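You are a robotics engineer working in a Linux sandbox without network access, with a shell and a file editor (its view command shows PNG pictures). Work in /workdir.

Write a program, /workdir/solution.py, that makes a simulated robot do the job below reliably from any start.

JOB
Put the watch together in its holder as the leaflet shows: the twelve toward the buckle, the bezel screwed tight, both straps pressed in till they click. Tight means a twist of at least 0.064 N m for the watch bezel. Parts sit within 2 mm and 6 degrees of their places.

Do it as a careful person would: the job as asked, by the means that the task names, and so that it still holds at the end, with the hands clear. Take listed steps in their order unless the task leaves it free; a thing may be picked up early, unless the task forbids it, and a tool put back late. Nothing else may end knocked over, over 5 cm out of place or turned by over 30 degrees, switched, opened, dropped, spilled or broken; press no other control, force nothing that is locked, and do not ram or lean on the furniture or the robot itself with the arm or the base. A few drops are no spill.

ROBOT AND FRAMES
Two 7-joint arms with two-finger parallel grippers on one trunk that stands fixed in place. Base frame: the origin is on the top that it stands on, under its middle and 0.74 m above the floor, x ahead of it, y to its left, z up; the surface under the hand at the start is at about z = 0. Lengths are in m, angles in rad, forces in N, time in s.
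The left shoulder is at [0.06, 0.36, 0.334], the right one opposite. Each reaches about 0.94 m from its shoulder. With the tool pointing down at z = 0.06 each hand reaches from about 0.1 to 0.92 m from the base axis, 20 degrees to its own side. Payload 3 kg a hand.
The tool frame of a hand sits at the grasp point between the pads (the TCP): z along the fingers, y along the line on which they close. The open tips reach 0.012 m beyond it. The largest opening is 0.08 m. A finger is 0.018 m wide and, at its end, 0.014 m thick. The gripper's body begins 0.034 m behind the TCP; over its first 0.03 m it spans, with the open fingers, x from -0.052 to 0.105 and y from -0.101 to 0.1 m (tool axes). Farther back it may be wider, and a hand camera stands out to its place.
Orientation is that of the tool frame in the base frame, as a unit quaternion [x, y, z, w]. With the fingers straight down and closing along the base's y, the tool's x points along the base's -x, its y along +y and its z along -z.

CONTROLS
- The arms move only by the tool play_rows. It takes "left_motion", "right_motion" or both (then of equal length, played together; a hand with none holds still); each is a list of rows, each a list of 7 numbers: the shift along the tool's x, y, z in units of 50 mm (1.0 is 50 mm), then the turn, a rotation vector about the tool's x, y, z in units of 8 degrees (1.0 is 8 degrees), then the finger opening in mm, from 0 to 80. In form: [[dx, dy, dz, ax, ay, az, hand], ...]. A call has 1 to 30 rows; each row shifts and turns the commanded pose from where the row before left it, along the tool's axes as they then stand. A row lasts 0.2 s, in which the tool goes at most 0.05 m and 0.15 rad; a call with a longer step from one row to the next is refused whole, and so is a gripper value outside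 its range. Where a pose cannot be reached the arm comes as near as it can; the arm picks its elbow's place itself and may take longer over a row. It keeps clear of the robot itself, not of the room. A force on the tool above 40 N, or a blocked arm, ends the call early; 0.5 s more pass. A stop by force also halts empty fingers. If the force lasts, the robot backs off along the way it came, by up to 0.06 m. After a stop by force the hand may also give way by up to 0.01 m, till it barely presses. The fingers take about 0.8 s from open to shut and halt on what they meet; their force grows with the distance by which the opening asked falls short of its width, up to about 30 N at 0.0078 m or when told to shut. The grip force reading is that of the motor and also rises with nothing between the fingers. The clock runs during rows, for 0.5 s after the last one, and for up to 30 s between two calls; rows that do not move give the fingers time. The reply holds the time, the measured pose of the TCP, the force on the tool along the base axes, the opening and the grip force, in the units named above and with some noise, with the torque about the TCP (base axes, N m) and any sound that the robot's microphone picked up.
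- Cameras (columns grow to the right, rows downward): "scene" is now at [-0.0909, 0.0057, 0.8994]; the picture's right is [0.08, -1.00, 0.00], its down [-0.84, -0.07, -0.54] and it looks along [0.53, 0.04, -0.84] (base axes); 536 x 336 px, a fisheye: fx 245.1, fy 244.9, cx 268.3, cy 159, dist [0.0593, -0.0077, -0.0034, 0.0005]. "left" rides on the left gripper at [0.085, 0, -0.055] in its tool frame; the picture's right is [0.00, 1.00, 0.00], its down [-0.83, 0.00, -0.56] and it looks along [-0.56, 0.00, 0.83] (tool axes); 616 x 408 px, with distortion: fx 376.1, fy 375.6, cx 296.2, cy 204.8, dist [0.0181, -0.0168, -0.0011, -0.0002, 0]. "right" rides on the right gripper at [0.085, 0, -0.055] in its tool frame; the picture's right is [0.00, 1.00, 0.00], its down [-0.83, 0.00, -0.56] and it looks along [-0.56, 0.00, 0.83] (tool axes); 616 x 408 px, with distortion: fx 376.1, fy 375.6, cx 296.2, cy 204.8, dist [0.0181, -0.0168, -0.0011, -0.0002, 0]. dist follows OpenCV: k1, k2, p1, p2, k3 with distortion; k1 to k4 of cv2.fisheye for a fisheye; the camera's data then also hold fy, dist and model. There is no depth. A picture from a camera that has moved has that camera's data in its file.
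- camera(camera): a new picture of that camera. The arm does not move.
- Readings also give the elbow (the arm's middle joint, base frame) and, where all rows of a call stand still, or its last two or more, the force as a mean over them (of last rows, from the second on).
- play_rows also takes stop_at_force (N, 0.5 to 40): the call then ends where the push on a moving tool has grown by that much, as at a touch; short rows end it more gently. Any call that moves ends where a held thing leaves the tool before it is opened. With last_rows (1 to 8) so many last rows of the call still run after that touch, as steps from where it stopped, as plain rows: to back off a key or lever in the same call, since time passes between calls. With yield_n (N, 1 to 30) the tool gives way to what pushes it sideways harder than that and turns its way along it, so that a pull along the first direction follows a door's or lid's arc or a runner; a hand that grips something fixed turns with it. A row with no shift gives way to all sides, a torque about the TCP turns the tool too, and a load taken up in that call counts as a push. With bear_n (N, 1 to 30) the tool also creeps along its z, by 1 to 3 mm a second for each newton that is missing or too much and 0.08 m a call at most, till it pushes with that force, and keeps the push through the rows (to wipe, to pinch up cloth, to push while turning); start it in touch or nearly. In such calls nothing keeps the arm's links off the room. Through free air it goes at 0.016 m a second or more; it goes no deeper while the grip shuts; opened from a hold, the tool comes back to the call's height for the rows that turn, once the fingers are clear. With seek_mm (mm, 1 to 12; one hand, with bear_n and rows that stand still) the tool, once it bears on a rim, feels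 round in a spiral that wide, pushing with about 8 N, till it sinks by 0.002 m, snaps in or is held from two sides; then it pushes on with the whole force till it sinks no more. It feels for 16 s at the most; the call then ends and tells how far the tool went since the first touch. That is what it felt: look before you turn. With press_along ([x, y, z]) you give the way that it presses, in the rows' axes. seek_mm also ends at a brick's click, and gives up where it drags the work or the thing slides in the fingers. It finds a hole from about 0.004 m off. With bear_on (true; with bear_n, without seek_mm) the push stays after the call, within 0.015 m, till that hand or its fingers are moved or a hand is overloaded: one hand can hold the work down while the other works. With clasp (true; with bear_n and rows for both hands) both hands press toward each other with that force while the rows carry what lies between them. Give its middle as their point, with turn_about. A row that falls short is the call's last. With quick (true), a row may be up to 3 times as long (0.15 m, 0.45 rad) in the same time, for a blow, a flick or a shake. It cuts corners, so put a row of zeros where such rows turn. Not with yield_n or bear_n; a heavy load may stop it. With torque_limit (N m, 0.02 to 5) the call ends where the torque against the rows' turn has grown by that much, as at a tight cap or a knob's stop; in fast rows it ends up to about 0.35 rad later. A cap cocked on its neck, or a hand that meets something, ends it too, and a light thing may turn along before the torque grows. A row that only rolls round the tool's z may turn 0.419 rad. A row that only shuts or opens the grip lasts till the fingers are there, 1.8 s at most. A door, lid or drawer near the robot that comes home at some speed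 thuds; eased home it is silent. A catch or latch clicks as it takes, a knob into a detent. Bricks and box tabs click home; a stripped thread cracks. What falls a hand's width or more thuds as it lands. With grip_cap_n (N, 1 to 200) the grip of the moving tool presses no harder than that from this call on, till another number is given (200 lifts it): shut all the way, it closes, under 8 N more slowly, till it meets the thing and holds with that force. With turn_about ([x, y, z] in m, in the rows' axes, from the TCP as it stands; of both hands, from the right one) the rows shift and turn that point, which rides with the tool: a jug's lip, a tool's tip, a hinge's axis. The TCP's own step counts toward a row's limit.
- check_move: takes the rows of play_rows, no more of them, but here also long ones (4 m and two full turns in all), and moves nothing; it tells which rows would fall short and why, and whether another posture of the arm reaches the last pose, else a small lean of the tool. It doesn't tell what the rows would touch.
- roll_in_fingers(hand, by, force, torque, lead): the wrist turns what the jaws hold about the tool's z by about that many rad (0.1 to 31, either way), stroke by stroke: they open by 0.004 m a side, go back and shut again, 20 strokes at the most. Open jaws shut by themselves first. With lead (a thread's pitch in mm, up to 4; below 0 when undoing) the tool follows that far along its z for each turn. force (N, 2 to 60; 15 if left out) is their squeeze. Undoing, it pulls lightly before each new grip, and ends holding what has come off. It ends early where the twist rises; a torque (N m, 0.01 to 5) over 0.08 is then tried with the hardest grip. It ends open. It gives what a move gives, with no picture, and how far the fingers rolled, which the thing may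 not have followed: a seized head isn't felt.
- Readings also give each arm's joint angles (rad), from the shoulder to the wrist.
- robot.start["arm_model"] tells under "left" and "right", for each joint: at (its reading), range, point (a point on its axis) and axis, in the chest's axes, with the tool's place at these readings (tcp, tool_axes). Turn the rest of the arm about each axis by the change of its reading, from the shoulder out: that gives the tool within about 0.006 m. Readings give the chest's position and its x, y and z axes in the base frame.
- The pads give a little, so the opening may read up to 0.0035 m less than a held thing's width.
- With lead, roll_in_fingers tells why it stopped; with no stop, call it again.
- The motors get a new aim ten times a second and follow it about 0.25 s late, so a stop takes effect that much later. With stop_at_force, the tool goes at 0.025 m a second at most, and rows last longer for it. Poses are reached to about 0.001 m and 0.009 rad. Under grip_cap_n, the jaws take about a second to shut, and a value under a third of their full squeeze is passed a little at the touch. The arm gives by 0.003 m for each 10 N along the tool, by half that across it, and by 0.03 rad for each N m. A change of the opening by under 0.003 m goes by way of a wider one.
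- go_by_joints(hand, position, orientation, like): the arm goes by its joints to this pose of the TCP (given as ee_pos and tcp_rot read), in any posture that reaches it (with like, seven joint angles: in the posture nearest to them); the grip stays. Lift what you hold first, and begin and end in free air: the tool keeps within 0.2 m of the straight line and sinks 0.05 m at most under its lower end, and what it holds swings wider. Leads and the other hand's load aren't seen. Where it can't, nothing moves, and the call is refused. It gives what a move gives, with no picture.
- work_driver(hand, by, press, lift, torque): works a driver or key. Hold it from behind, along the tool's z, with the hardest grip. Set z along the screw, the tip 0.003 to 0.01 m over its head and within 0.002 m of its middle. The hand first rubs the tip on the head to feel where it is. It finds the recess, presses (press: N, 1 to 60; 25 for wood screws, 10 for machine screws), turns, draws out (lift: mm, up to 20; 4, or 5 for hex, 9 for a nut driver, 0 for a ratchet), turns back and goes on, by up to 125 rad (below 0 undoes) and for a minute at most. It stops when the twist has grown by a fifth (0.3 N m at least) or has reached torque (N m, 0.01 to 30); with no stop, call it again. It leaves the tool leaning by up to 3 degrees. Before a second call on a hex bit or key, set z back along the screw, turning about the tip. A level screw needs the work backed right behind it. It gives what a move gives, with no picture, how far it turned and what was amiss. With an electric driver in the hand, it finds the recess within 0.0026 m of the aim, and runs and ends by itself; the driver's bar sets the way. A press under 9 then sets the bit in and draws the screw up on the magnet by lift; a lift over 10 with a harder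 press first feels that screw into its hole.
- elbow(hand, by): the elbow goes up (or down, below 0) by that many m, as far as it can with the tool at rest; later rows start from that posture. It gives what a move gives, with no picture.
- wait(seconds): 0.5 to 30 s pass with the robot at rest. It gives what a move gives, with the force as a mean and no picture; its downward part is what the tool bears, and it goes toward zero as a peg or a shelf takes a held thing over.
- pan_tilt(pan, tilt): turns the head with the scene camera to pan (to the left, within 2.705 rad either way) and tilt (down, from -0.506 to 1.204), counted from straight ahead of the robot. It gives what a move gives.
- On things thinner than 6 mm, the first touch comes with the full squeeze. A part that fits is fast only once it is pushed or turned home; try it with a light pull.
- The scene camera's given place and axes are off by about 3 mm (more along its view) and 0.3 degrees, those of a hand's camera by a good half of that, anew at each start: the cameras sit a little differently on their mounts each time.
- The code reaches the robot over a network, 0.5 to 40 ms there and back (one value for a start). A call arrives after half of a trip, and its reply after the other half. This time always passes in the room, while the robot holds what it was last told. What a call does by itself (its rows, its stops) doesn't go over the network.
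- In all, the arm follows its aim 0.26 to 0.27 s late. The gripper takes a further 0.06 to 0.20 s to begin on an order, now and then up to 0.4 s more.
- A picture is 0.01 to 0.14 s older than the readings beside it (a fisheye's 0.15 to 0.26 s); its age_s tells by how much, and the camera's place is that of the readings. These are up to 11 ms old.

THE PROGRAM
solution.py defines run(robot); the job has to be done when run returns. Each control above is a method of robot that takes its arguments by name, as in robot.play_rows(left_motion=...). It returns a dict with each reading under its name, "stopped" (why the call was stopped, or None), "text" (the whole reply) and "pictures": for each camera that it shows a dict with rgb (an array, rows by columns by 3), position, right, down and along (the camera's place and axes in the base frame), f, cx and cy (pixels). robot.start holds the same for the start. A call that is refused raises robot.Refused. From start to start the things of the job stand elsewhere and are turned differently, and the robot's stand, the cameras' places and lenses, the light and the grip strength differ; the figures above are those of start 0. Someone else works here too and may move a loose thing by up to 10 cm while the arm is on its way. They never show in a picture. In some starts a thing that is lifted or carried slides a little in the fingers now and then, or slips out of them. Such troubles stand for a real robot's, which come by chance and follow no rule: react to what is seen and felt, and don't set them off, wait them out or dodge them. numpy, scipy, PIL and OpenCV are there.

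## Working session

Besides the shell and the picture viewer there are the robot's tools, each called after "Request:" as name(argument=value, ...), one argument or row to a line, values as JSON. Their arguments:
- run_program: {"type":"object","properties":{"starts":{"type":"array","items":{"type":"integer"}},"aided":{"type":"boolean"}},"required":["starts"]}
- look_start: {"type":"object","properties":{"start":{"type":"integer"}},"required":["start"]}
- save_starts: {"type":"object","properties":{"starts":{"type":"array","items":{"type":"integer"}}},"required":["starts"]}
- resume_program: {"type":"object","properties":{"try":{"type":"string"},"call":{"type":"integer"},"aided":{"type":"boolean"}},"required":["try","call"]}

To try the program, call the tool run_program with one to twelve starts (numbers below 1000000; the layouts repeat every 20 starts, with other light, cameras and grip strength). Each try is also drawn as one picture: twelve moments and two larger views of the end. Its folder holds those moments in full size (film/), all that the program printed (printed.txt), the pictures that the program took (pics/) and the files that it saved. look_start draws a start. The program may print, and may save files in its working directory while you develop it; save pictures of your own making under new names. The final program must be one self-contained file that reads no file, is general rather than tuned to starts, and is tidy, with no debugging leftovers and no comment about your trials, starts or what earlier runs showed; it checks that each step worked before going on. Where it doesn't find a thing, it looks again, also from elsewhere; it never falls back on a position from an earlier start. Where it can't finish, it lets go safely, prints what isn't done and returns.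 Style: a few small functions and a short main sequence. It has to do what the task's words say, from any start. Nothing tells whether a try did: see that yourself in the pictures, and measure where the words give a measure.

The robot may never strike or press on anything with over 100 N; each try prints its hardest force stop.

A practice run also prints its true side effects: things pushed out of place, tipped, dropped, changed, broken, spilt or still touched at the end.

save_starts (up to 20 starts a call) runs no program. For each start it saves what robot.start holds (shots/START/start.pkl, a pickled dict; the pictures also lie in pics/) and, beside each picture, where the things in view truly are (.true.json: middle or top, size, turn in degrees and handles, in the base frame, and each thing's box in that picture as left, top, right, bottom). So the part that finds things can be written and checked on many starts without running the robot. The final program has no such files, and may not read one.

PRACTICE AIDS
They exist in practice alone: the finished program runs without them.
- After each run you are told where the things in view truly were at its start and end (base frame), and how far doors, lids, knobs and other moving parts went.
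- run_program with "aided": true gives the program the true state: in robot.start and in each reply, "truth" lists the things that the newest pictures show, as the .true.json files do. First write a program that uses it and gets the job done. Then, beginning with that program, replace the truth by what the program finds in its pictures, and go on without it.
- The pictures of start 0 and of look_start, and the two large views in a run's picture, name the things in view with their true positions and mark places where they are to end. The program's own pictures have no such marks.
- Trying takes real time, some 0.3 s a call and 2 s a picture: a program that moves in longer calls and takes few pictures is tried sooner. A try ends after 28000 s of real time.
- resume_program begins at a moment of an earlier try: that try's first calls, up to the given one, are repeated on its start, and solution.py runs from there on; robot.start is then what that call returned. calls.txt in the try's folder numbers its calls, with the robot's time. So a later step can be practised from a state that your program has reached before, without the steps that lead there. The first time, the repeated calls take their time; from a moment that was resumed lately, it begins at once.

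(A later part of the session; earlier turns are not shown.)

```bash
cd /workdir && ls && ls src dev runs | head -100 && cat build.sh && wc -l src/* && cat src/a_head.py src/b_parts.py
```

```text
build.sh
dev
pics
runs
shots
solution.py
src
start0
dev:
fix0R.npy
geo.py
harness.py
ld.py
lib0.py
lib1.py
o1.txt
t1.py
t10.py
t11.py
t12.py
t2.py
t3.py
t4.py
t5.py
t6.py
t7.py
t8.py
t9.py

runs:
002_start1
003_start0
004_start0
005_start0
006_start0
007_start0
008_start8
009_start8
010_start8
011_start8
012_start8
013_start8
014_start8
015_start8
016_start8
017_start8
018_start8
019_start8
020_start0
021_start4
022_start20
022_start24
022_start34
022_start43
022_start51
022_start66
022_start79
022_start90
023_start100
023_start28
024_start100

src:
a_head.py
b_parts.py
c_view.py
d_arm.py
e_bench.py
f_steps.py
g_main.py
#!/bin/sh
cd /workdir
cat src/*.py > solution.py
[ "$1" = final ] || cat dev/harness.py >> solution.py
python -c "import ast;ast.parse(open('solution.py').read())" && wc -l solution.py
   80 src/a_head.py
   76 src/b_parts.py
  123 src/c_view.py
  125 src/d_arm.py
  141 src/e_bench.py
  154 src/f_steps.py
   52 src/g_main.py
  751 total
"""Assembles the watch in its holder: spacer, movement, dial rim, glass, bezel, then both straps."""
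from copy import copy
from dataclasses import dataclass
from typing import Callable

import cv2
import numpy as np
from scipy.fft import fft2, ifft2
from scipy.spatial.transform import Rotation

MM = 0.001
DEG = np.pi / 180
UP = np.array([0.0, 0.0, 1.0])
TIP = 12 * MM                                   # the fingertips reach this far beyond the TCP
CLEAR = 0.09                                    # at this height of the TCP the hand passes over everything on the board
GOOD = 0.65                                     # an outline that scores more is taken as recognised
TIGHT = 0.15                                    # N m on the bezel, well over the 0.064 asked for
STATIONS = np.array([(0.06, 0.0, 0.25), (0.02, 0.12, 0.25), (0.02, -0.12, 0.25), (-0.03, 0.0, 0.3)])   # from the board's middle


class Trouble(Exception):
    """A step cannot go on as planned."""


# ---------------------------------------------------------------- poses (4 x 4 matrices)

def pose(x=0.0, y=0.0, z=0.0, turn=(0.0, 0.0, 0.0)):
    matrix = np.eye(4)
    matrix[:3, :3] = Rotation.from_rotvec(turn).as_matrix()
    matrix[:3, 3] = x, y, z
    return matrix


def spin(angle):
    return pose(turn=angle * UP)


FLIP = pose(turn=(0.0, np.pi, 0.0))             # turns a frame with z up into a tool pointing down
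inverse = np.linalg.inv


def place(frame):
    return frame[:3, 3]


def carried(points, frames):
    """Points given in a frame, or in each of a stack of frames, as seen from outside it."""
    return points @ np.swapaxes(frames[..., :3, :3], -1, -2) + frames[..., None, :3, 3]


def apart(one, other):
    return np.linalg.norm(place(one)[:2] - place(other)[:2])


def split(frame):
    """The tilt (a level rotation vector) and the yaw of a frame whose z points more or less up."""
    axis = np.cross(UP, frame[:3, 2])
    tilt = axis * np.arccos(np.clip(frame[2, 2], -1, 1)) / max(np.linalg.norm(axis), 1e-9)
    level = pose(turn=-tilt) @ frame
    return tilt, np.arctan2(level[1, 0], level[0, 0])


def level(frame):
    return pose(*place(frame)) @ spin(split(frame)[1])


def tool_at(point, yaw, tilt=(0.0, 0.0, 0.0)):
    return pose(*point, turn=tilt) @ spin(yaw) @ FLIP


def at_height(frame, z):
    return pose(z=z - frame[2, 3]) @ frame


def raised(frame, millimetres):
    return pose(z=millimetres * MM) @ frame


def wrap(angle):
    return (angle + np.pi) % (2 * np.pi) - np.pi


# ---------------------------------------------------------------- what the things look like
# An outline is a table of edge points: place, outward normal, height of the wall below it, and the colour
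# contrast (inside less outside) that marks it. Lengths are written in mm.

LIGHT = np.array([1.0, 1.0, 1.0])
BLUE = np.array([-3.0, 0.0, 3.0])
PINK = np.array([6.0, -6.0, 0.0])
LEATHER = np.array([8.0, -6.0, 0.0])
GREEN = np.array([-13.0, 11.0, 0.0])
GLASSY = np.array([-6.0, -6.0, 16.0])


def edge_table(points, normals, wall, contrast):
    count = len(points)
    normals = np.broadcast_to(normals / np.linalg.norm(normals, axis=-1, keepdims=True), (count, 3))
    return np.column_stack([points * MM, normals, np.full(count, wall * MM), np.tile(contrast, (count, 1))])


def circle(radius, centre, contrast, wall=0.0, hole=False, arc=(0, 360), count=48):
    angles = (arc[0] + (arc[1] - arc[0]) * (np.arange(count) + 0.5) / count) * DEG
    outward = np.column_stack([np.cos(angles), np.sin(angles), np.zeros(count)])
    return edge_table(centre + radius * outward, -outward if hole else outward, wall, contrast)


def line(start, end, outward, contrast, wall=0.0, count=8):
    return edge_table(np.linspace(start, end, count), np.array(outward), wall, contrast)


def mirrored(*edges, axis=1):
    edges = np.vstack(edges)
    image = edges.copy()
    image[:, [axis, axis + 3]] *= -1
    return np.vstack([edges, image])


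# In the tool frame.
OPEN_PADS = mirrored(line((8.2, 41.5, 10.8), (8.2, 48, 10.8), (0, 0, 1), -LIGHT, count=10),
                     line((8.2, 49.55, -3.5), (8.2, 49.55, 9), (0, 1, 0), -LIGHT, count=16),
                     line((7.2, 48.3, -4.7), (-2.8, 48.3, -4.7), (0, 1, 0), -LIGHT, count=12))
FINGER_HULL = MM * np.array([(10, -0.5, 12), (10, 15, 12), (-10, -0.5, 12), (-10, -0.5, -6), (13, 30, -22), (-12, 12, -22)])

# Around the middle of the board.
MAT = mirrored(mirrored(line((5, 103, 0), (195, 103, 0), (0, 1, 0), GREEN, count=20),
                        line((203, 5, 0), (203, 95, 0), (1, 0, 0), GREEN, count=10)), axis=0)

# In the case's frame: the middle of its mouth, x toward the twelve, the crown at -y.
LUGS = mirrored(mirrored(line((23, 14, -7), (29.5, 14, -7), (0, 1, 0), LIGHT),
                         line((30.1, 11.8, -6), (30.1, 13, -6), (1, 0, 0), LIGHT, wall=0.8, count=2),
                         line((29, 1, -9.9), (29, 9, -9.9), (1, 0, 0), LIGHT, wall=1.7, count=4)), axis=0)
PEGS = mirrored(mirrored(circle(2.7, (19.8, 17.7, -7), LIGHT, arc=(0, 180), count=5)), axis=0)
CROWN = mirrored(line((0.5, -27, -7.3), (2.2, -27, -7.3), (0, -1, 0), LIGHT, count=4),
                 line((3.2, -25, -7.3), (3.2, -26.3, -7.3), (1, 0, 0), LIGHT, count=2), axis=0)
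CASE = np.vstack([LUGS, PEGS, CROWN])

# In each part's own frame: the middle of its underside; for a strap, under its rolled end with x along it.
SPACER = np.vstack([circle(18.3, (0, 0, 3.3), LIGHT), circle(14.1, (0, 0, 3.4), LIGHT, wall=0.5, hole=True)])
DIAL = np.vstack([circle(18.1, (0, 0, 5), LIGHT, wall=0.7, count=40), circle(3.8, (-7.9, 0, 5), PINK, count=24)]
                 + [circle(1.8, (x, y, 5), -LIGHT, count=6) for x, y in ((-9, 5.2), (-8.7, -5.5), (-4.7, -4.3))])
RIM = np.vstack([circle(18.2, (0, 0, 1.4), BLUE, wall=0.9), circle(15.7, (0, 0, 1.3), BLUE, wall=0.5, hole=True)])
GLASS = circle(18.1, (0, 0, 1.3), GLASSY, wall=1.3, count=72)
BEZEL = np.vstack([circle(23, (0, 0, 6.9), LIGHT, wall=3), circle(17.1, (0, 0, 6.9), LIGHT, hole=True)])
STRAP_ROOT = mirrored(line((0.35, 1, 3.6), (0.35, 9, 3.6), (-1, 0, 0), LEATHER, wall=2.8, count=6),
                      line((5, 10.9, 2.5), (50, 9.85, 2.5), (0, 1, 0), LEATHER, wall=2.5, count=16))
BUCKLE_STRAP = np.vstack([STRAP_ROOT, mirrored(line((74.2, 2.5, 2.7), (74.2, 8, 2.7), (1, 0, 0), LEATHER, count=5),
                                               line((77, 9.1, 1.5), (86, 9.1, 1.5), (0, -1, 0), LIGHT, count=5),
                                               line((77, 11.8, 1.5), (86, 11.8, 1.5), (0, 1, 0), LIGHT, count=5),
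                                               line((89.3, 2, 1.5), (89.3, 8, 1.5), (1, 0, 0), LIGHT, count=3))])
LONG_STRAP = np.vstack([STRAP_ROOT, mirrored(line((76, 9.5, 2.6), (94, 9.15, 2.6), (0, 1, 0), LEATHER, wall=2.5, count=10),
                                             line((96.5, 8.7, 2.5), (104.5, 3.6, 2.5), (2, 3, 0), LEATHER, wall=2.5))])

# What shows of the rings and the dial against the copper, once they are in the case.
SPACER_INSET = circle(14, (0, 0, 3.6), BLUE, wall=1, hole=True)
DIAL_INSET = np.vstack([circle(18, (0, 0, 5), BLUE, count=24), DIAL[40:]])
BEZEL_INSET = circle(17, (0, 0, 6.9), -BLUE, wall=1.5, hole=True)
```

```bash
cd /workdir && cat src/c_view.py src/d_arm.py
```

```text
# ---------------------------------------------------------------- seeing

class View:
    """A picture with its camera; colours are kept as logarithms, so that contrasts do not depend on the light."""

    def __init__(self, picture):
        self.picture = picture
        self.frame = np.eye(4)
        self.frame[:3] = np.column_stack([picture[key] for key in ('right', 'down', 'along', 'position')])
        self.colour = np.log(cv2.GaussianBlur(picture['rgb'].astype(np.float32), (0, 0), 0.7) + 8)
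        self.clear = np.ones(self.colour.shape[:2], np.float32)

    def pixels(self, points):
        x, y, z = np.moveaxis((points - place(self.frame)) @ self.frame[:3, :3], -1, 0)
        x, y, k = x / np.maximum(z, MM), y / np.maximum(z, MM), self.picture['dist']
        square = x * x + y * y
        if self.picture['model'] == 'fisheye':
            angle = np.arctan(np.sqrt(square))
            gain = angle * np.polyval([*k[3::-1], 1], angle ** 2) / np.sqrt(square + 1e-12)
            x, y = x * gain, y * gain
        else:
            gain = np.polyval([k[4], k[1], k[0], 1], np.minimum(square, 2))
            x, y = (x * gain + 2 * k[2] * x * y + k[3] * (square + 2 * x * x),
                    y * gain + 2 * k[3] * x * y + k[2] * (square + 2 * y * y))
        u, v = self.picture['f'] * x + self.picture['cx'], self.picture['fy'] * y + self.picture['cy']
        return np.stack([u, v], -1).astype(np.float32)

    def sample(self, points):
        return cv2.remap(self.colour, self.pixels(points), None, cv2.INTER_LINEAR, borderMode=cv2.BORDER_REPLICATE)

    def sees(self, points):
        return cv2.remap(self.clear, self.pixels(points), None, cv2.INTER_LINEAR, borderValue=0) > 0.99

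    def seen_from(self, frame):
        """The same picture, taken by a camera at another frame."""
        view = copy(self)
        view.frame = frame
        return view

    def hide_fingers(self, tool, opening):
        for side in (-1, 1):
            corners = (FINGER_HULL + [0, opening / 2, 0]) * [1, side, 1]
            outline = self.pixels(carried(corners, tool))
            cv2.fillConvexPoly(self.clear, cv2.convexHull(outline.astype(np.int32)), 0)

    def agreement(self, edges, frames, reach):
        """For each frame, how well each edge point shows its contrast (-1 to 1); the first frame decides which are in view."""
        points, normals, wall, contrast = edges[:, :3], edges[:, 3:6], edges[:, 6], edges[:, 7:]
        camera = place(inverse(frames[0]) @ self.frame)
        wall_shows = np.sum((camera - points) * normals, axis=1) > 0
        points = points - np.outer(wall_shows * wall, UP)
        shown = self.sees(carried(points, frames[:1]))[0]
        if not shown.any():
            return np.zeros((len(frames), 0))
        reach = max(reach, np.linalg.norm(camera) / self.picture['f'])
        inside, outside = (self.sample(carried((points + way * reach * normals)[shown], frames)) for way in (-1, 1))
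        return np.tanh(np.sum((inside - outside) * contrast[shown], axis=-1))

    def slopes(self, ground, contrast):
        """Over a level grid of points, the way a contrast rises (as complex numbers); strong and weak edges count nearly alike."""
        tone = cv2.GaussianBlur(self.sample(ground) @ np.float32(contrast), (0, 0), 0.7)
        slope = 2.5 * (np.gradient(tone, axis=0) + 1j * np.gradient(tone, axis=1))
        return slope / np.hypot(1, np.abs(slope)) * self.sees(ground)


def score(edges, views, frames, reach=0.8 * MM):
    found = np.hstack([view.agreement(edges, frames, reach) for view in views])
    return found.sum(axis=1) / max(found.shape[1], 0.6 * len(edges))


def within(shift, turn):
    return np.r_[np.broadcast_to(shift, 3) * MM, np.broadcast_to(turn, 3) * DEG]


def fit(edges, views, guess, spread, pivot=None, rounds=30, count=240):
    """The frame near the guess at which the edges match the views best, and its score.

    It evolves a cloud of trial frames; spread is the guess's uncertainty along and about the pivot's axes."""
    pivot = guess @ pose(*edges[:, :3].mean(axis=0)) if pivot is None else pivot
    random = np.random.default_rng(0)
    mean, cloud = np.zeros(6), np.eye(6)

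    def frames(trials):
        moves = np.tile(np.eye(4), (len(trials), 1, 1))
        moves[:, :3, 3] = trials[:, :3] * spread[:3]
        moves[:, :3, :3] = Rotation.from_rotvec(trials[:, 3:] * spread[3:]).as_matrix()
        return pivot @ moves @ (inverse(pivot) @ guess)

    for reach in np.geomspace(1.5 * MM, 0.3 * MM, rounds):
        trials = np.vstack([mean, random.multivariate_normal(mean, cloud, count)])
        merit = score(edges, views, frames(trials), reach) - 0.003 * np.sum(trials ** 2, axis=1)
        best = trials[np.argsort(-merit)[:count // 10]]
        cloud = 0.5 * cloud + 0.5 * (best - mean).T @ (best - mean) / len(best)
        mean = best.mean(axis=0)
    return frames(mean[None])[0], score(edges, views, frames(mean[None]))[0]


def stencil(edges, yaw, shape, cell):
    """The inward normals (as complex numbers) of an outline turned by yaw, drawn around the corner of a grid."""
    points, normals = ((edges[:, first] + 1j * edges[:, first + 1]) * np.exp(1j * yaw) for first in (0, 3))
    image = np.zeros(shape, np.complex64)
    np.add.at(image, (np.rint(points.real / cell).astype(int), np.rint(points.imag / cell).astype(int)), -normals)
    return image


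def candidates(edges, views, centre, yaws, cell=1.5 * MM, count=5):
    """The level frames around the centre at which the outline matches the views best."""
    steps = np.arange(-200, 200) * cell
    grounds = [np.stack(np.broadcast_arrays(centre[0] + steps[:, None], centre[1] + steps, height), -1)
               for height in np.arange(2, 48, 6) * MM]
    groups = [edges[(edges[:, 7:] == contrast).all(axis=1)] for contrast in np.unique(edges[:, 7:], axis=0)]
    slopes = [fft2([sum(view.slopes(ground, group[0, 7:]) for view in views) for ground in grounds]) for group in groups]
    match = np.array([ifft2(sum(slope * fft2(stencil(group, yaw, slope.shape[1:], cell)).conj()
                                for slope, group in zip(slopes, groups))).real.copy() for yaw in yaws])
    best, frames = match.max(axis=(0, 1)), []
    for _ in range(count):
        i, j = np.unravel_index(best.argmax(), best.shape)
        turn, level = np.unravel_index(match[:, :, i, j].argmax(), match.shape[:2])
        frames.append(pose(*grounds[level][i, j] - edges[:, 2].mean() * UP) @ spin(yaws[turn]))
        best[max(i - 10, 0):i + 10, max(j - 10, 0):j + 10] = 0
    return frames


# ---------------------------------------------------------------- the arms

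class Arm:
    def __init__(self, robot, side):
        self.robot, self.side = robot, side
        self.sign = 1 if side == 'right' else -1
        self.shoulder = np.array([0.06, -0.36 * self.sign])
        self.reply = robot.start
        self.width = 80.0
        self.mount, self.trust = None, -1.0
        self.calibrate(View(robot.start['pictures'][side]))

    def read(self, name):
        return self.reply[f'{self.side}_{name}']

    def tool(self):
        return pose(*self.read('ee_pos'), turn=Rotation.from_quat(self.read('tcp_rot')).as_rotvec())

    def holding(self):
        return self.width == 0 and self.read('opening') > 10 * MM

    def calibrate(self, view):
        """Finds how the camera sits on the hand, from where it sees the wide open fingers."""
        tool, quality = fit(OPEN_PADS, [view], self.tool(), within(2.5, 0.2), pivot=self.tool(), rounds=40)
        if quality > self.trust:
            self.mount, self.trust = inverse(tool) @ view.frame, quality

    def look(self):
        view = View(self.robot.camera(camera=self.side)['pictures'][self.side])
        if self.trust < 0.85 and self.width == 80:
            self.calibrate(view)
        view.frame = self.tool() @ self.mount
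        view.hide_fingers(self.tool(), self.read('opening'))
        return view

    def bearing(self, point):
        dx, dy = point[:2] - self.shoulder
        return np.arctan2(dy, dx)

    def state(self, tool):
        """Place, tilt and yaw of a tool pose, the yaw counted within the travel of the wrist."""
        tilt, yaw = split(tool @ FLIP)
        middle = self.sign * 125 * DEG
        return np.r_[place(tool), tilt, middle + wrap(yaw - middle)]

    def strain(self, tool):
        """How far the wrist is from its easiest turn."""
        return abs(self.state(tool)[6] - self.sign * 90 * DEG)

    def rows(self, goals, step, turn=0.12):
        rows, here = [], self.tool()
        for goal in goals:
            start, end = self.state(here), self.state(goal)
            change = end - start
            count = max(np.linalg.norm(change[:3]) / step, np.linalg.norm(change[3:]) / turn, 1)
            for state in np.linspace(start, end, int(np.ceil(count)) + 1)[1:]:
                there = tool_at(state[:3], state[6], state[3:6])
                move = inverse(here) @ there
                roll = Rotation.from_matrix(move[:3, :3]).as_rotvec()
                rows.append(np.r_[place(move) / (50 * MM), roll / (8 * DEG), self.width].tolist())
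                here = there
        return rows

    def reaches(self, *goals):
        rows = self.rows(goals, step=0.15, turn=0.6)
        return 'every row is in reach' in self.robot.check_move(**{f'{self.side}_motion': rows})['text']

    def play(self, rows, rest=1, **options):
        """Plays the rows and some still ones; tells why they were stopped, if they were."""
        rows = rows + [[0.0] * 6 + [self.width]] * rest
        for first in range(0, len(rows), 30):
            self.reply = self.robot.play_rows(**{f'{self.side}_motion': rows[first:first + 30]}, **options)
            if self.reply['stopped']:
                break
        if 'left the tool' in (self.reply['stopped'] or ''):
            raise Trouble('it slipped out of the fingers')
        return self.reply['stopped']

    def move(self, *goals, step=0.04):
        stopped = self.play(self.rows(goals, step))
        if stopped or np.linalg.norm(place(self.tool()) - place(goals[-1])) > 12 * MM:
            raise Trouble(f'the {self.side} hand did not get where it should ({stopped})')

    def feel(self, goal, force=3.0, step=3 * MM):
        """Goes slowly to the goal; tells whether something was touched on the way."""
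        return bool(self.play(self.rows([goal], step), stop_at_force=force))

    def settle(self, goal, tolerance, tries=12):
        """Small corrections till the TCP is within so many mm of the goal along each of its axes."""
        for _ in range(tries):
            error = place(inverse(self.tool()) @ goal)
            off = np.abs(error) > np.multiply(tolerance, MM)
            if not off.any():
                break
            shift = off * np.sign(error) * np.maximum(0.7 * np.abs(error), 0.3 * MM)
            self.move(self.tool() @ pose(*shift))

    def rise(self, height=CLEAR):
        if self.tool()[2, 3] < height - 5 * MM:
            self.move(at_height(self.tool(), height), step=0.015)

    def grip(self, width, rest=1, **options):
        self.width = float(width)
        self.play([], rest, **options)

    def swing(self, tool, like):
        self.reply = self.robot.go_by_joints(
            hand=self.side, position=place(tool).tolist(),
            orientation=Rotation.from_matrix(tool[:3, :3]).as_quat().tolist(), like=[float(q) for q in like])
        if self.reply['stopped']:
            raise Trouble(f'the {self.side} arm was stopped ({self.reply["stopped"]})')

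    def park(self, facing=None):
        """Up and out of the way, with the narrow side of the shoulder toward the given point."""
        if self.tool()[2, 3] < 0.3:
            self.move(at_height(self.tool(), 0.36))
        turn = 0.0 if facing is None else self.sign * self.bearing(facing)
        self.swing(tool_at((0.40, -0.42 * self.sign, 0.58), 0.0), [turn, -0.6, -turn, 2.0, 0.0, 1.7, 0.0])

    def come(self, point):
        """From the parking place to high above the point."""
        turn = self.sign * self.bearing(point)
        self.swing(tool_at((*point[:2], 0.34), self.sign * 90 * DEG), [turn, -0.2, 0.0, 2.3, 0.0, 1.0, turn - 90 * DEG])
```

```bash
cd /workdir && cat src/e_bench.py src/f_steps.py src/g_main.py
```

```text
# ---------------------------------------------------------------- finding things

@dataclass(eq=False)
class Thing:
    name: str
    outline: np.ndarray
    inset: np.ndarray = None            # what shows of it in its seat
    seat: np.ndarray = None             # its place in the case's frame
    mount: Callable = None              # puts it there from the hand
    check: Callable = None              # tells whether it is there
    round: bool = False                 # it looks the same however it is turned
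    grip: tuple = (0.0, 0.0, 0.0)       # where the fingertips hold it, mm in its own frame
    width: float = 36.0                 # mm between the fingers
    squeeze: float = 5.0                # N
    turns: tuple = tuple(range(0, 360, 15))     # of the hand on it, degrees
    leans: tuple = (0,)                 # of the hand back toward the robot, degrees, the best first
    frame: np.ndarray = None            # where it was seen last
    home: np.ndarray = None             # where it was seen first, in the case's frame
    held: np.ndarray = None             # how it lies in the tool's frame
    fast: bool = False                  # it was felt to be screwed or clicked home


class Bench:
    """The board with the case and the loose parts, one arm at work and the other one parked."""

    def __init__(self, robot, parts):
        self.robot, self.parts = robot, parts
        self.arm, self.idle = Arm(robot, 'right'), Arm(robot, 'left')
        self.case = Thing('case', CASE)
        self.middle = None

    def find_board(self):
        for pan, tilt in ((0.15, 1.15), (-0.3, 1.0), (0.6, 1.0), (0.0, 0.7)):
            self.robot.pan_tilt(pan=pan, tilt=tilt)
            views = [View(self.robot.camera(camera='scene')['pictures']['scene'])]
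            frame = candidates(MAT, views, (0.35, 0.0), np.arange(0, 180, 10) * DEG, cell=4 * MM)[0]
            if score(MAT, views, frame[None], reach=6 * MM)[0] > 0.3:
                self.middle = place(at_height(frame, 0.0))
                return
        raise Trouble('the board is not in sight')

    def prepare(self):
        """Parks the arms, finds the board and takes stock of what lies on it."""
        self.arm.park()
        self.idle.park()
        self.find_board()
        self.arm.come(self.middle + STATIONS[0])
        views = self.survey(STATIONS[0])
        self.case.frame = self.search(self.case, views)
        self.view_case()
        for part in sorted(self.parts, key=lambda part: part.outline is GLASS):
            part.frame = self.search(part, views)

    def choose(self, routes):
        """The first of routes(arm), lists of tool poses, that the arm can follow; failing that, the arms change over."""
        for may_change in (not self.arm.holding(), False):
            options = routes(self.arm)
            if self.arm.reaches(*options[0]):
                return options[0]
            self.idle.park(facing=place(options[0][0]))
            for route in options:
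                if self.arm.reaches(*route):
                    return route
            if not may_change:
                raise Trouble('it is out of reach')
            self.arm.park(facing=place(options[0][0]))
            self.arm, self.idle = self.idle, self.arm
            self.arm.come(self.middle + STATIONS[0])

    def pictures(self, routes):
        self.arm.rise()
        views = []
        for tool in self.choose(routes):
            self.arm.move(tool)
            views.append(self.arm.look())
        return views

    def survey(self, station):
        """Two views from above that take in the whole board."""
        self.arm.rise(0.2)
        return self.pictures(lambda arm: [[tool_at(self.middle + station, arm.sign * yaw * DEG) @ pose(y=y) for y in (-0.06, 0.06)]
                                          for yaw in (180, 135, 90)])

    def close_up(self, thing):
        """Two near views of a thing, from where the hand keeps clear of the leaflet behind the board."""
        x, y, _ = carried(thing.outline[:, :3], thing.frame).mean(axis=0)
        x = min(x, self.middle[0] + 0.04)
        return self.pictures(lambda arm: [[tool_at((x + out, y, CLEAR), arm.sign * yaw * DEG) @ pose(-0.02, side) for side in (-0.035, 0.035)]
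                                          for yaw in (90, 135, 45, 180, 0) for out in (0.0, 0.035)])

    def search(self, thing, views):
        """The best match in the views. The glass looks like any pale disc, so it is not sought where other parts have been."""
        taken = [self.case.frame] if thing.mount is drop_in else []
        if thing.outline is GLASS:
            taken += [self.case.frame @ part.home for part in self.parts if part is not thing and part.home is not None]
        yaws = [split(self.case.frame)[1]] if thing.round else np.arange(0, 360, 10) * DEG
        fits = [fit(thing.outline, views, guess, within((2, 2, 4), (8, 8, 0 if thing.round else 6)), rounds=16, count=120)
                for guess in candidates(thing.outline, views, self.middle, yaws, count=8)]
        fits = [(frame, quality) for frame, quality in fits if quality > 0.35 and all(apart(frame, other) > 12 * MM for other in taken)]
        if not fits:
            return None
        frame = max(fits, key=lambda found: found[1])[0]
        if thing.home is None and thing is not self.case:
            thing.home = inverse(self.case.frame) @ frame
        return frame

    def refine(self, thing, views):
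        """Corrects a thing's frame from near views; tells whether it is there."""
        for shift, turn in ((2.5, 4), (7, 15)):
            tilt = 0 if thing is self.case else turn
            guess = level(thing.frame) if thing is self.case else thing.frame
            frame, quality = fit(thing.outline, views, guess, within(shift, (tilt, tilt, 0 if thing.round else turn)))
            if quality > GOOD:
                thing.frame = frame
                return True
        return False

    def locate(self, thing):
        """Looks closely where the thing was, else searches from one station after the other; gives the near views, if it is found."""
        if thing.frame is not None and self.refine(thing, near := self.close_up(thing)):
            return near
        for station in STATIONS:
            views = self.survey(station)
            if thing is not self.case:
                case = self.search(self.case, views)
                if case is not None and score(CASE, views, case[None])[0] > 0.6:
                    self.case.frame = case
            frame = self.search(thing, views)
            if frame is not None:
                thing.frame = frame
                if self.refine(thing, near := self.close_up(thing)):
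                    return near
        return None

    def view_case(self):
        views = self.locate(self.case)
        if not views:
            raise Trouble('the case is not in sight')
        return views


# ---------------------------------------------------------------- picking up and letting go

def grasp_routes(arm, part, seat):
    """Ways to take a part to its seat, the easiest first. The jaws close level, and share a tilt between picking and placing."""
    ways = []
    for lean in part.leans:
        for turn in part.turns:
            hold = pose(*np.multiply(part.grip, MM)) @ spin(turn * DEG) @ FLIP
            axes = (part.frame @ hold)[:3, :3]
            hold = hold @ pose(turn=(-np.sign(axes[0, 1]) * lean * DEG, -np.arcsin(axes[2, 0]) / 2, 0)) @ pose(z=-TIP)
            pick, put = part.frame @ hold, seat @ hold
            rank = (round(abs(axes[2, 1]) / 0.25), -lean, arm.strain(pick) + arm.strain(put))
            ways.append((rank, [at_height(pick, CLEAR), pick, at_height(pick, CLEAR), at_height(put, CLEAR), put]))
    return [route for _, route in sorted(ways, key=lambda way: way[0])]


def pick_up(bench, part):
    over, grasp = bench.choose(lambda arm: grasp_routes(arm, part, bench.case.frame @ part.seat))[:2]
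    arm = bench.arm
    arm.width = part.width + 14
    arm.move(over, raised(grasp, 16))
    if arm.feel(grasp):
        if arm.tool()[2, 3] > grasp[2, 3] + 5 * MM:
            raise Trouble('something is in the way of the fingers')
        grasp = at_height(grasp, arm.tool()[2, 3] + 0.7 * MM)
    arm.settle(grasp, (1.0, 0.5, 0.7))
    arm.grip(0, grip_cap_n=part.squeeze)
    if abs(arm.read('opening') / MM - part.width) > 2.5:
        arm.grip(part.width + 14)
        raise Trouble('the fingers did not close on it')
    part.held = inverse(arm.tool()) @ part.frame
    arm.move(at_height(arm.tool(), CLEAR), step=8 * MM)


def aim(bench, part):
    """The tool pose that seats the held part, from a fresh look at the case and at how the part lies in the fingers."""
    views = [view.seen_from(bench.arm.mount) for view in bench.view_case()]
    spread = within((2.5, 0.5, 2.5), (1.5, 6, 0 if part.round else 2))
    held, quality = fit(part.outline, views, part.held, spread, pivot=pose(z=0.8 * TIP))
    if quality > 0.5:
        part.held = held
    return bench.case.frame @ part.seat @ inverse(part.held)


def approach(arm, tool, tolerance, tries=12):
    arm.move(at_height(tool, CLEAR), raised(tool, 6), step=0.02)
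    arm.settle(raised(tool, 6), 1.2)
    arm.move(tool, step=2 * MM)
    arm.settle(tool, tolerance, tries)


def let_go(arm, part):
    arm.grip(part.width + 10)
    arm.rise()


def put_back(arm, part):
    tool = part.frame @ inverse(part.held)
    arm.rise()
    arm.move(at_height(tool, CLEAR))
    arm.feel(tool)
    let_go(arm, part)


# ---------------------------------------------------------------- the parts that lie loose in the case

def tips_at(tool, height):
    """The tool moved up or down till the lowest corner of its fingertips is at this height."""
    lowest = carried(np.array([(9 * MM, 0, TIP), (-9 * MM, 0, TIP)]), tool)[:, 2].min()
    return pose(z=height - lowest) @ tool


def drop_in(bench, part):
    """The fingers do not fit into the case, so they let the part go just over its mouth."""
    low = tips_at(aim(bench, part), bench.case.frame[2, 3] + 1.5 * MM)
    approach(bench.arm, raised(low, 3), (0.8, 0.8, 1.5))
    if not bench.arm.feel(low, step=1.5 * MM):
        bench.arm.settle(low, (0.8, 0.8, 1.0))
    let_go(bench.arm, part)


def over_case(bench, yaw, millimetres):
    return tips_at(tool_at(place(bench.case.frame), bench.arm.sign * yaw * DEG), bench.case.frame[2, 3] + millimetres * MM)


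def nudge(bench):
    """Draws the fingertips together just over the mouth, to push in a part that hangs on its edge."""
    bench.view_case()
    for yaw in (45, 135):
        tool = over_case(bench, yaw, 1.0)
        bench.arm.width = 72.0
        approach(bench.arm, raised(tool, 10), 1.0)
        bench.arm.feel(tool, step=1.5 * MM)
        bench.arm.grip(35, grip_cap_n=3)
        bench.arm.grip(50)
        bench.arm.rise()


def looks_seated(bench, part):
    views = bench.view_case()
    seat = bench.case.frame @ part.seat
    frame, quality = fit(part.inset, views, seat, within(1.2, (3, 3, 0 if part.round else 4)))
    error = inverse(seat) @ frame
    return quality > 0.5 and np.linalg.norm(place(error)) < 2 * MM and Rotation.from_matrix(error[:3, :3]).magnitude() < 6 * DEG


def feels_seated(bench, part):
    """The glass hardly shows, so the shut fingers feel whether its top is level with the mouth."""
    bench.view_case()
    arm = bench.arm
    arm.width = 0.0
    approach(arm, over_case(bench, 90, 7), 1.0)
    arm.feel(over_case(bench, 90, -3), force=2.5, step=1 * MM)
    top = arm.tool()[2, 3] - over_case(bench, 90, 0)[2, 3]
    arm.rise()
    arm.grip(60)
    return -0.9 * MM < top < 1.7 * MM


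# ---------------------------------------------------------------- the bezel and the straps

def screw_on(bench, part):
    arm, tool = bench.arm, aim(bench, part)
    approach(arm, raised(tool, 7), (0.4, 0.4, 1.0), tries=25)
    arm.play([], rest=10, bear_n=4)
    if arm.tool()[2, 3] > raised(tool, 4.5)[2, 3]:
        raise Trouble('it does not go onto the thread')
    arm.reply = arm.robot.roll_in_fingers(hand=arm.side, by=18, force=15, torque=TIGHT, lead=1)
    part.fast = 'twist' in (arm.reply['stopped'] or '')
    arm.width = 72.0
    arm.rise()


def press_in(bench, part):
    """Presses the rolled end down between the lugs, each time a little to another side, till it clicks."""
    arm, tool = bench.arm, aim(bench, part)
    seat = bench.case.frame @ part.seat
    approach(arm, raised(tool, 9), (0.6, 0.6, 1.5))
    for along, across in ((0, 0), (0, 0.7), (0, -0.7), (-1, 0)):
        goal = seat @ pose(along * MM, across * MM) @ inverse(seat) @ tool
        arm.move(raised(goal, 5.5), step=2 * MM)
        arm.settle(raised(goal, 5.5), (0.5, 0.3, 1.0), tries=25)
        arm.feel(raised(goal, -3), force=5, step=1.5 * MM)
        if 'snap' in str(arm.reply.get('heard')):
            part.fast = True
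            let_go(arm, part)
            return
    raise Trouble('it does not click in')


def is_fast(bench, part):
    return part.fast and looks_seated(bench, part)


# ---------------------------------------------------------------- the job

def watch_parts():
    """The parts in the order of the leaflet."""
    strap = dict(mount=press_in, check=is_fast, grip=(24, 0, -1.5), width=20, squeeze=20, turns=(0, 180), leans=(12, 8, 4, 0))
    lugs = pose(25.3 * MM, 0, -10 * MM)
    return [
        Thing('spacer ring', SPACER, SPACER_INSET, pose(z=-9 * MM), drop_in, looks_seated, round=True, grip=(0, 0, -1)),
        Thing('movement', DIAL, DIAL_INSET, pose(z=-9 * MM), drop_in, looks_seated, grip=(0, 0, 1)),
        Thing('dial rim', RIM, RIM, pose(z=-4 * MM), drop_in, looks_seated, round=True, grip=(0, 0, -2)),
        Thing('glass', GLASS, None, pose(z=-2 * MM), drop_in, feels_seated, round=True, grip=(0, 0, -2)),
        Thing('bezel', BEZEL, BEZEL_INSET, pose(z=-5 * MM), screw_on, is_fast, round=True, grip=(0, 0, 3.3), width=47, squeeze=15),
        Thing('buckle strap', BUCKLE_STRAP, BUCKLE_STRAP, lugs, **strap),
        Thing('long strap', LONG_STRAP, LONG_STRAP, spin(np.pi) @ lugs, **strap)]


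def assemble(bench, part):
    for _ in range(6):
        try:
            if not bench.arm.holding() and bench.locate(part):
                pick_up(bench, part)
            if bench.arm.holding():
                part.mount(bench, part)
            elif part.mount is drop_in:
                nudge(bench)
        except Trouble as trouble:
            print(f'{part.name}: {trouble}; trying again')
            bench.arm.rise()
        if not bench.arm.holding() and part.check(bench, part):
            return
    raise Trouble(f'the {part.name} could not be fitted')


def run(robot):
    parts = watch_parts()
    bench, undone = Bench(robot, parts), list(parts)
    try:
        bench.prepare()
        while undone:
            assemble(bench, undone[0])
            undone.pop(0)
        print('The watch is together.')
    except (Trouble, robot.Refused) as trouble:
        print(f'Stopped: {trouble}. Not done: {", ".join(part.name for part in undone)}.')
    try:
        if bench.arm.holding():
            put_back(bench.arm, undone[0])
        bench.arm.park()
    except (Trouble, robot.Refused) as trouble:
        print(f'The hand could not be drawn back: {trouble}.')
```

```bash
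cd /workdir && cat dev/ld.py dev/harness.py; cat dev/t10.py
```

```text
import sys, pickle, glob, time
exec(''.join(open(f'/workdir/src/{n}.py').read() for n in ('a_head','b_parts','c_view')))
np.set_printoptions(suppress=True, linewidth=200, precision=2)
STARTS = (20,24,34,43,51,66,79,90)
OFF = dict(case=(-0.05,0,.041),spacer=(-0.045,0.165,.0275),movement=(.015,.1,.028),glass=(.025,0,.025),rim=(.015,-.1,.025),bezel=(-.045,-.168,.0305),buckle=(0.079,-0.113,0.024),long=(0.079,0.111,0.024))
def calib(s):
    v = View(s['pic'])
    seen, sc = fit(OPEN_PADS, [v], s['tool'], within(2.5, 0.2), rounds=40)
    return inverse(seen) @ v.frame, sc
def load(k):
    S = pickle.load(open(f'/workdir/runs/022_start{k}/data.pkl','rb'))
    mv=[t for t in [x for x in S if x['tag']=='survey'][0]['truth'] if t['name']=='watch movement'][0]['centre']
    B=np.array([round((mv[0]-0.0155)/0.0125)*0.0125+0.0005,mv[1]-0.1,0])
    M = {s['side']: calib(s)[0] for s in S if s['tag']=='start'}
    for s in S:
        if s['side']!='scene':
            s['view'] = View(s['pic']); s['view'].frame = s['tool'] @ M[s['side']]; s['view'].hide_fingers(s['tool'], s['opening'])
    return S, B
def u8(a): return np.clip(np.nan_to_num(a),0,255).astype(np.uint8)
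def show(tiles, cols, name='/workdir/pics/z.png'):
    tiles = [u8(t) for t in tiles]
    while len(tiles)%cols: tiles.append(np.zeros_like(tiles[0]))
    cv2.imwrite(name, np.vstack([np.hstack(tiles[i:i+cols]) for i in range(0,len(tiles),cols)])[:,:,::-1])
def top(v, frame, half, res):
    hx, hy = np.broadcast_to(half, 2)
    X, Y = np.meshgrid(np.arange(-hx, hx+res/2, res), -np.arange(-hy, hy+res/2, res))
    P = np.stack([X,Y,0*X],-1) @ frame[:3,:3].T + place(frame)
    return cv2.remap(v.picture['rgb'], v.pixels(P), None, cv2.INTER_CUBIC)
def draw(v, edges, frame, half=100, zoom=1.5):
    cam = place(inverse(frame) @ v.frame); P = edges[:,:3]-np.outer((np.sum((cam-edges[:,:3])*edges[:,3:6],1)>0)*edges[:,6], UP)
    uv = v.pixels(P @ frame[:3,:3].T + place(frame)); c = (uv.max(0)+uv.min(0))/2
    A = np.array([[zoom,0,half*zoom-zoom*c[0]],[0,zoom,half*zoom-zoom*c[1]]])
    im = cv2.warpAffine(v.picture['rgb']*(0.6+0.4*v.clear[...,None]), A, (int(2*half*zoom),)*2, flags=cv2.INTER_CUBIC); im = u8(im*1.2).copy()
    for q in uv: cv2.circle(im, tuple(np.round((A@[*q,1])*16).astype(int)), 12, (0,255,255), -1, cv2.LINE_AA, 4)
    return im
def desc(f, ref=np.zeros(3)):
    t, y = split(f); return np.r_[(place(f)-ref)*1000, t[:2]/DEG, y/DEG]
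_M8 = None
def old(f):
    global _M8
    if _M8 is None:
        s = pickle.load(open('/workdir/shots/8/start.pkl','rb'))
        _M8 = calib(dict(pic=s['pictures']['right'], tool=pose(*s['right_ee_pos'],turn=Rotation.from_quat(s['right_tcp_rot']).as_rotvec())))[0]
    S = pickle.load(open(f'/workdir/runs/{f}.pkl','rb'))
    for s in S:
        s['tool'] = pose(*s['pos'],turn=Rotation.from_quat(s['quat']).as_rotvec())
        s['view'] = View(s['pic']); s['view'].frame = s['tool'] @ _M8; s['view'].hide_fingers(s['tool'], s['opening'])
    return S
TRUE = dict(case=(-0.05,0,.041,-90),spacer=(-0.045,0.165,.023,0),movement=(.015,.1,.023,-115),rim=(.015,-.1,.023,0),bezel=(-.045,-.168,.023,0),buckle=(0.079,-0.068,0.021,-90),long=(0.079,0.0575,0.021,90),glass=(.025,0,.023,0))
def truef(B,tag): t=TRUE[tag]; return pose(*(B+t[:3]))@spin(t[3]*DEG)
EDG = dict(case=CASE,spacer=SPACER,movement=DIAL,rim=RIM,bezel=BEZEL,buckle=BUCKLE_STRAP,long=LONG_STRAP,glass=GLASS)
ORI = ('case','movement','buckle','long')


# ======== development harness
import pickle as _pickle, time as _time, sys as _sys
np.set_printoptions(suppress=True, linewidth=220, precision=1, sign=' ')
_LOG = open('log.txt', 'w'); _SHOTS = []; _ST = dict(n=0, truth={}, t=0, pics=0)
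def _log(*a): print(f"[{_ST['n']:3d} {_ST['t']:4.0f}s]", *a, file=_LOG, flush=True)
def _desc(f):
    t, y = split(f if f[2, 2] > 0 else f @ FLIP); return np.r_[place(f) * 1000, t[:2] / DEG, y / DEG]
class _Spy:
    def __init__(s, r): s._r = r; s.start = r.start; s.Refused = r.Refused
    def __getattr__(s, k):
        def call(**kw):
            _ST['n'] += 1
            out = getattr(s._r, k)(**kw)
            _ST['t'] = out.get('t', _ST['t'])
            if out.get('stopped') or out.get('heard'):
                side = 'left' if 'left_motion' in kw or kw.get('hand') == 'left' else 'right'
                _log('   ', k, (out.get('stopped') or '')[:110], 'HEARD', out.get('heard'), np.array(out[side + '_ee_pos']) * 1000, out[side + '_force'], out.get('fingers rolled', ''))
            for t in out.get('truth') or []:
                if 'size' in t and 'leaflet' not in t['name']:
                    v = np.r_[np.array(t['centre']) * 1000, t['yaw'], t['tilt']]
                    if t['name'] not in _ST['truth'] or np.abs(v - _ST['truth'][t['name']]).max() > 1.1:
                        if t['name'] in _ST['truth']: _log('        truth', t['name'], v)
                        _ST['truth'][t['name']] = v
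            return out
        return call
def _name(E): return next((k for k, v in globals().items() if v is E and k.isupper()), '?')
_fit = fit
def fit(edges, views, guess, spread, pivot=None, **kw):
    f, q = _fit(edges, views, guess, spread, pivot, **kw)
    if 'count' not in kw:
        d = inverse(guess) @ f
        hand = pivot is not None and edges is not OPEN_PADS
        _log('  fit', _name(edges), 'IN HAND' if hand else _desc(f), f'q={q:.2f}', 'moved', (place(f) - place(guess)) * 1000,
             (guess[:3, :3] @ Rotation.from_matrix(d[:3, :3]).as_rotvec()) / DEG, f'q0={score(edges, views, guess[None])[0]:.2f}')
        _SHOTS.append(dict(fit=_name(edges), views=[v.picture.get('_id') for v in views], guess=guess, frame=f, hand=hand, q=q, n=_ST['n']))
    return f, q
_look = Arm.look
def _look2(self):
    v = _look(self); v.picture['_id'] = len(_SHOTS)
    p = dict(v.picture); p['rgb'] = cv2.imencode('.png', p['rgb'])[1]
    _SHOTS.append(dict(pic=p, tool=self.tool(), mount=self.mount, opening=self.read('opening'), side=self.side, n=_ST['n']))
    return v
Arm.look = _look2
def _wrap(owner, name):
    f = owner[name] if isinstance(owner, dict) else getattr(owner, name)
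    def g(*a, **k):
        n0 = _ST['n']
        if name not in ('settle', 'feel', 'grip'): _log('>', name, *[x.name for x in a if isinstance(x, Thing)])
        r = f(*a, **k)
        if name in ('settle', 'feel'): _log('   ', name, a[0].side, _ST['n'] - n0, 'calls, err', place(inverse(a[1]) @ a[0].tool()) * 1000, 'at', _desc(a[0].tool()), r or '')
        elif name == 'grip': _log('    grip', a[1], a[0].read('opening'), a[0].read('finger_force'), a[0].read('force'))
        elif isinstance(r, (bool, np.bool_)): _log('<', name, r)
        elif name == 'search': _log('<', name, None if r is None else _desc(r))
        return r
    if isinstance(owner, dict): owner[name] = g
    else: setattr(owner, name, g)
for _n in ('settle', 'feel', 'grip', 'come'): _wrap(Arm, _n)
for _n in ('survey', 'search'): _wrap(Bench, _n)
for _n in ('pick_up', 'drop_in', 'nudge', 'looks_seated', 'feels_seated', 'screw_on', 'press_in', 'put_back'): _wrap(globals(), _n)
_run = run
def run(robot):
    t0 = _time.time()
    try: _run(_Spy(robot))
    finally:
        _pickle.dump(_SHOTS, open('shots.pkl', 'wb'))
        print('calls', _ST['n'], 'robot s', round(_ST['t']), 'real s', round(_time.time() - t0))
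from ld import *
from scipy.optimize import minimize
D={k:load(k) for k in STARTS}
def views(tag, others=()):
    for k in STARTS:
        S,B=D[k]
        for s in S:
            if s['tag']==tag or s['tag'] in others: yield s['view'], truef(B,tag)
def opt(name,tag,make,x0,others=()):
    VV=list(views(tag,others))
    def f(x,reach=0.4*MM):
        E=make(*x); return -np.hstack([v.agreement(E,fr[None],reach)[0] for v,fr in VV]).mean()
    r=minimize(f,x0,method='Nelder-Mead',options=dict(initial_simplex=np.vstack([x0,np.array(x0)+0.7*np.eye(len(x0))]),xatol=.03,fatol=1e-3))
    print(name.ljust(14),x0,'->',r.x,round(-f(x0),2),round(-r.fun,2),round(-f(r.x,0.8*MM),2))
O=('glass','rim','movement','long','buckle','bezel','spacer')
opt('root end','long',lambda x,z:mirrored(line((x,1,z),(x,9,z),(-1,0,0),LEATHER)),[0,2.3],O)
opt('root end b','buckle',lambda x,z:mirrored(line((x,1,z),(x,9,z),(-1,0,0),LEATHER)),[0,2.3],O)
opt('side','long',lambda a,b,z,w:mirrored(line((5,a,z),(94,b,z),(0,1,0),LEATHER,wall=w,count=20)),[10.6,8.9,3,2.5],O)
opt('side b','buckle',lambda a,b,z,w:mirrored(line((5,a,z),(50,b,z),(0,1,0),LEATHER,wall=w,count=20)),[10.6,9.6,3,2.5],O)
opt('tip','long',lambda a,b,w:mirrored(line((96.5,a,3),(104.5,b,3),(2,3,0),LEATHER,wall=w)),[8.2,2.8,2.5],O)
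opt('b end','buckle',lambda x,z:mirrored(line((x,2.5,z),(x,8,z),(1,0,0),LEATHER)),[74,3],O+('survey',))
opt('b in','buckle',lambda y,z:mirrored(line((77,y,z),(86,y,z),(0,-1,0),LIGHT)),[9.6,3],O+('survey',))
opt('b out','buckle',lambda y,z:mirrored(line((77,y,z),(86,y,z),(0,1,0),LIGHT)),[11.8,3],O+('survey',))
opt('b bar','buckle',lambda x,z:mirrored(line((x,2,z),(x,8,z),(1,0,0),LIGHT)),[90,3],O+('survey',))
q=lambda e:mirrored(mirrored(e),axis=0)
opt('lug','case',lambda y,z,w:q(line((23,y,z),(29.5,y,z),(0,1,0),LIGHT,wall=w)),[13.6,-6,1.5],O)
opt('lug end','case',lambda x,z,w:q(line((x,11.8,z),(x,13,z),(1,0,0),LIGHT,wall=w,count=2)),[30.2,-6,0.5],O)
opt('plate','case',lambda x,z,w:q(line((x,1,z),(x,9,z),(1,0,0),LIGHT,wall=w,count=4)),[28.3,-10.5,0],O)
opt('pegs','case',lambda r,x,y,z,w:q(circle(r,(x,y,z),LIGHT,arc=(0,180),wall=w,count=8)),[2.6,19.6,17.3,-6,0],O)
opt('crown','case',lambda y,z:mirrored(line((0.5,y,z),(2.2,y,z),(0,-1,0),LIGHT),axis=0),[-26.8,-6],O)
opt('body','case',lambda r,z,w:mirrored(mirrored(circle(r,(0,0,z),LIGHT,arc=(55,80),wall=w,count=8)),axis=0),[22.5,-4,0],O)
opt('bore','case',lambda r,z:circle(r,(0,0,z),LIGHT,hole=True),[18.5,0],O)
opt('spacer out','spacer',lambda r,z,w:circle(r,(0,0,z),LIGHT,wall=w),[18,4.2,1.5],O)
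opt('spacer in','spacer',lambda r,z,w:circle(r,(0,0,z),LIGHT,wall=w,hole=True),[13.7,4.2,1],O)
opt('rim out','rim',lambda r,z,w:circle(r,(0,0,z),BLUE,wall=w),[18,1.7,1.4],O)
opt('rim in','rim',lambda r,z,w:circle(r,(0,0,z),BLUE,wall=w,hole=True),[15.3,1.7,1.4],O)
opt('glass','glass',lambda r,z,w:circle(r,(0,0,z),GLASSY,wall=w),[18,2,2],O)
opt('bezel out','bezel',lambda r,z,w:circle(r,(0,0,z),LIGHT,wall=w),[22.7,7.5,1.5],O)
opt('bezel in','bezel',lambda r,z,w:circle(r,(0,0,z),LIGHT,wall=w,hole=True),[17,7.5,1],O)
opt('dial','movement',lambda r,z,w:circle(r,(0,0,z),LIGHT,wall=w),[18,5,0],O)
```

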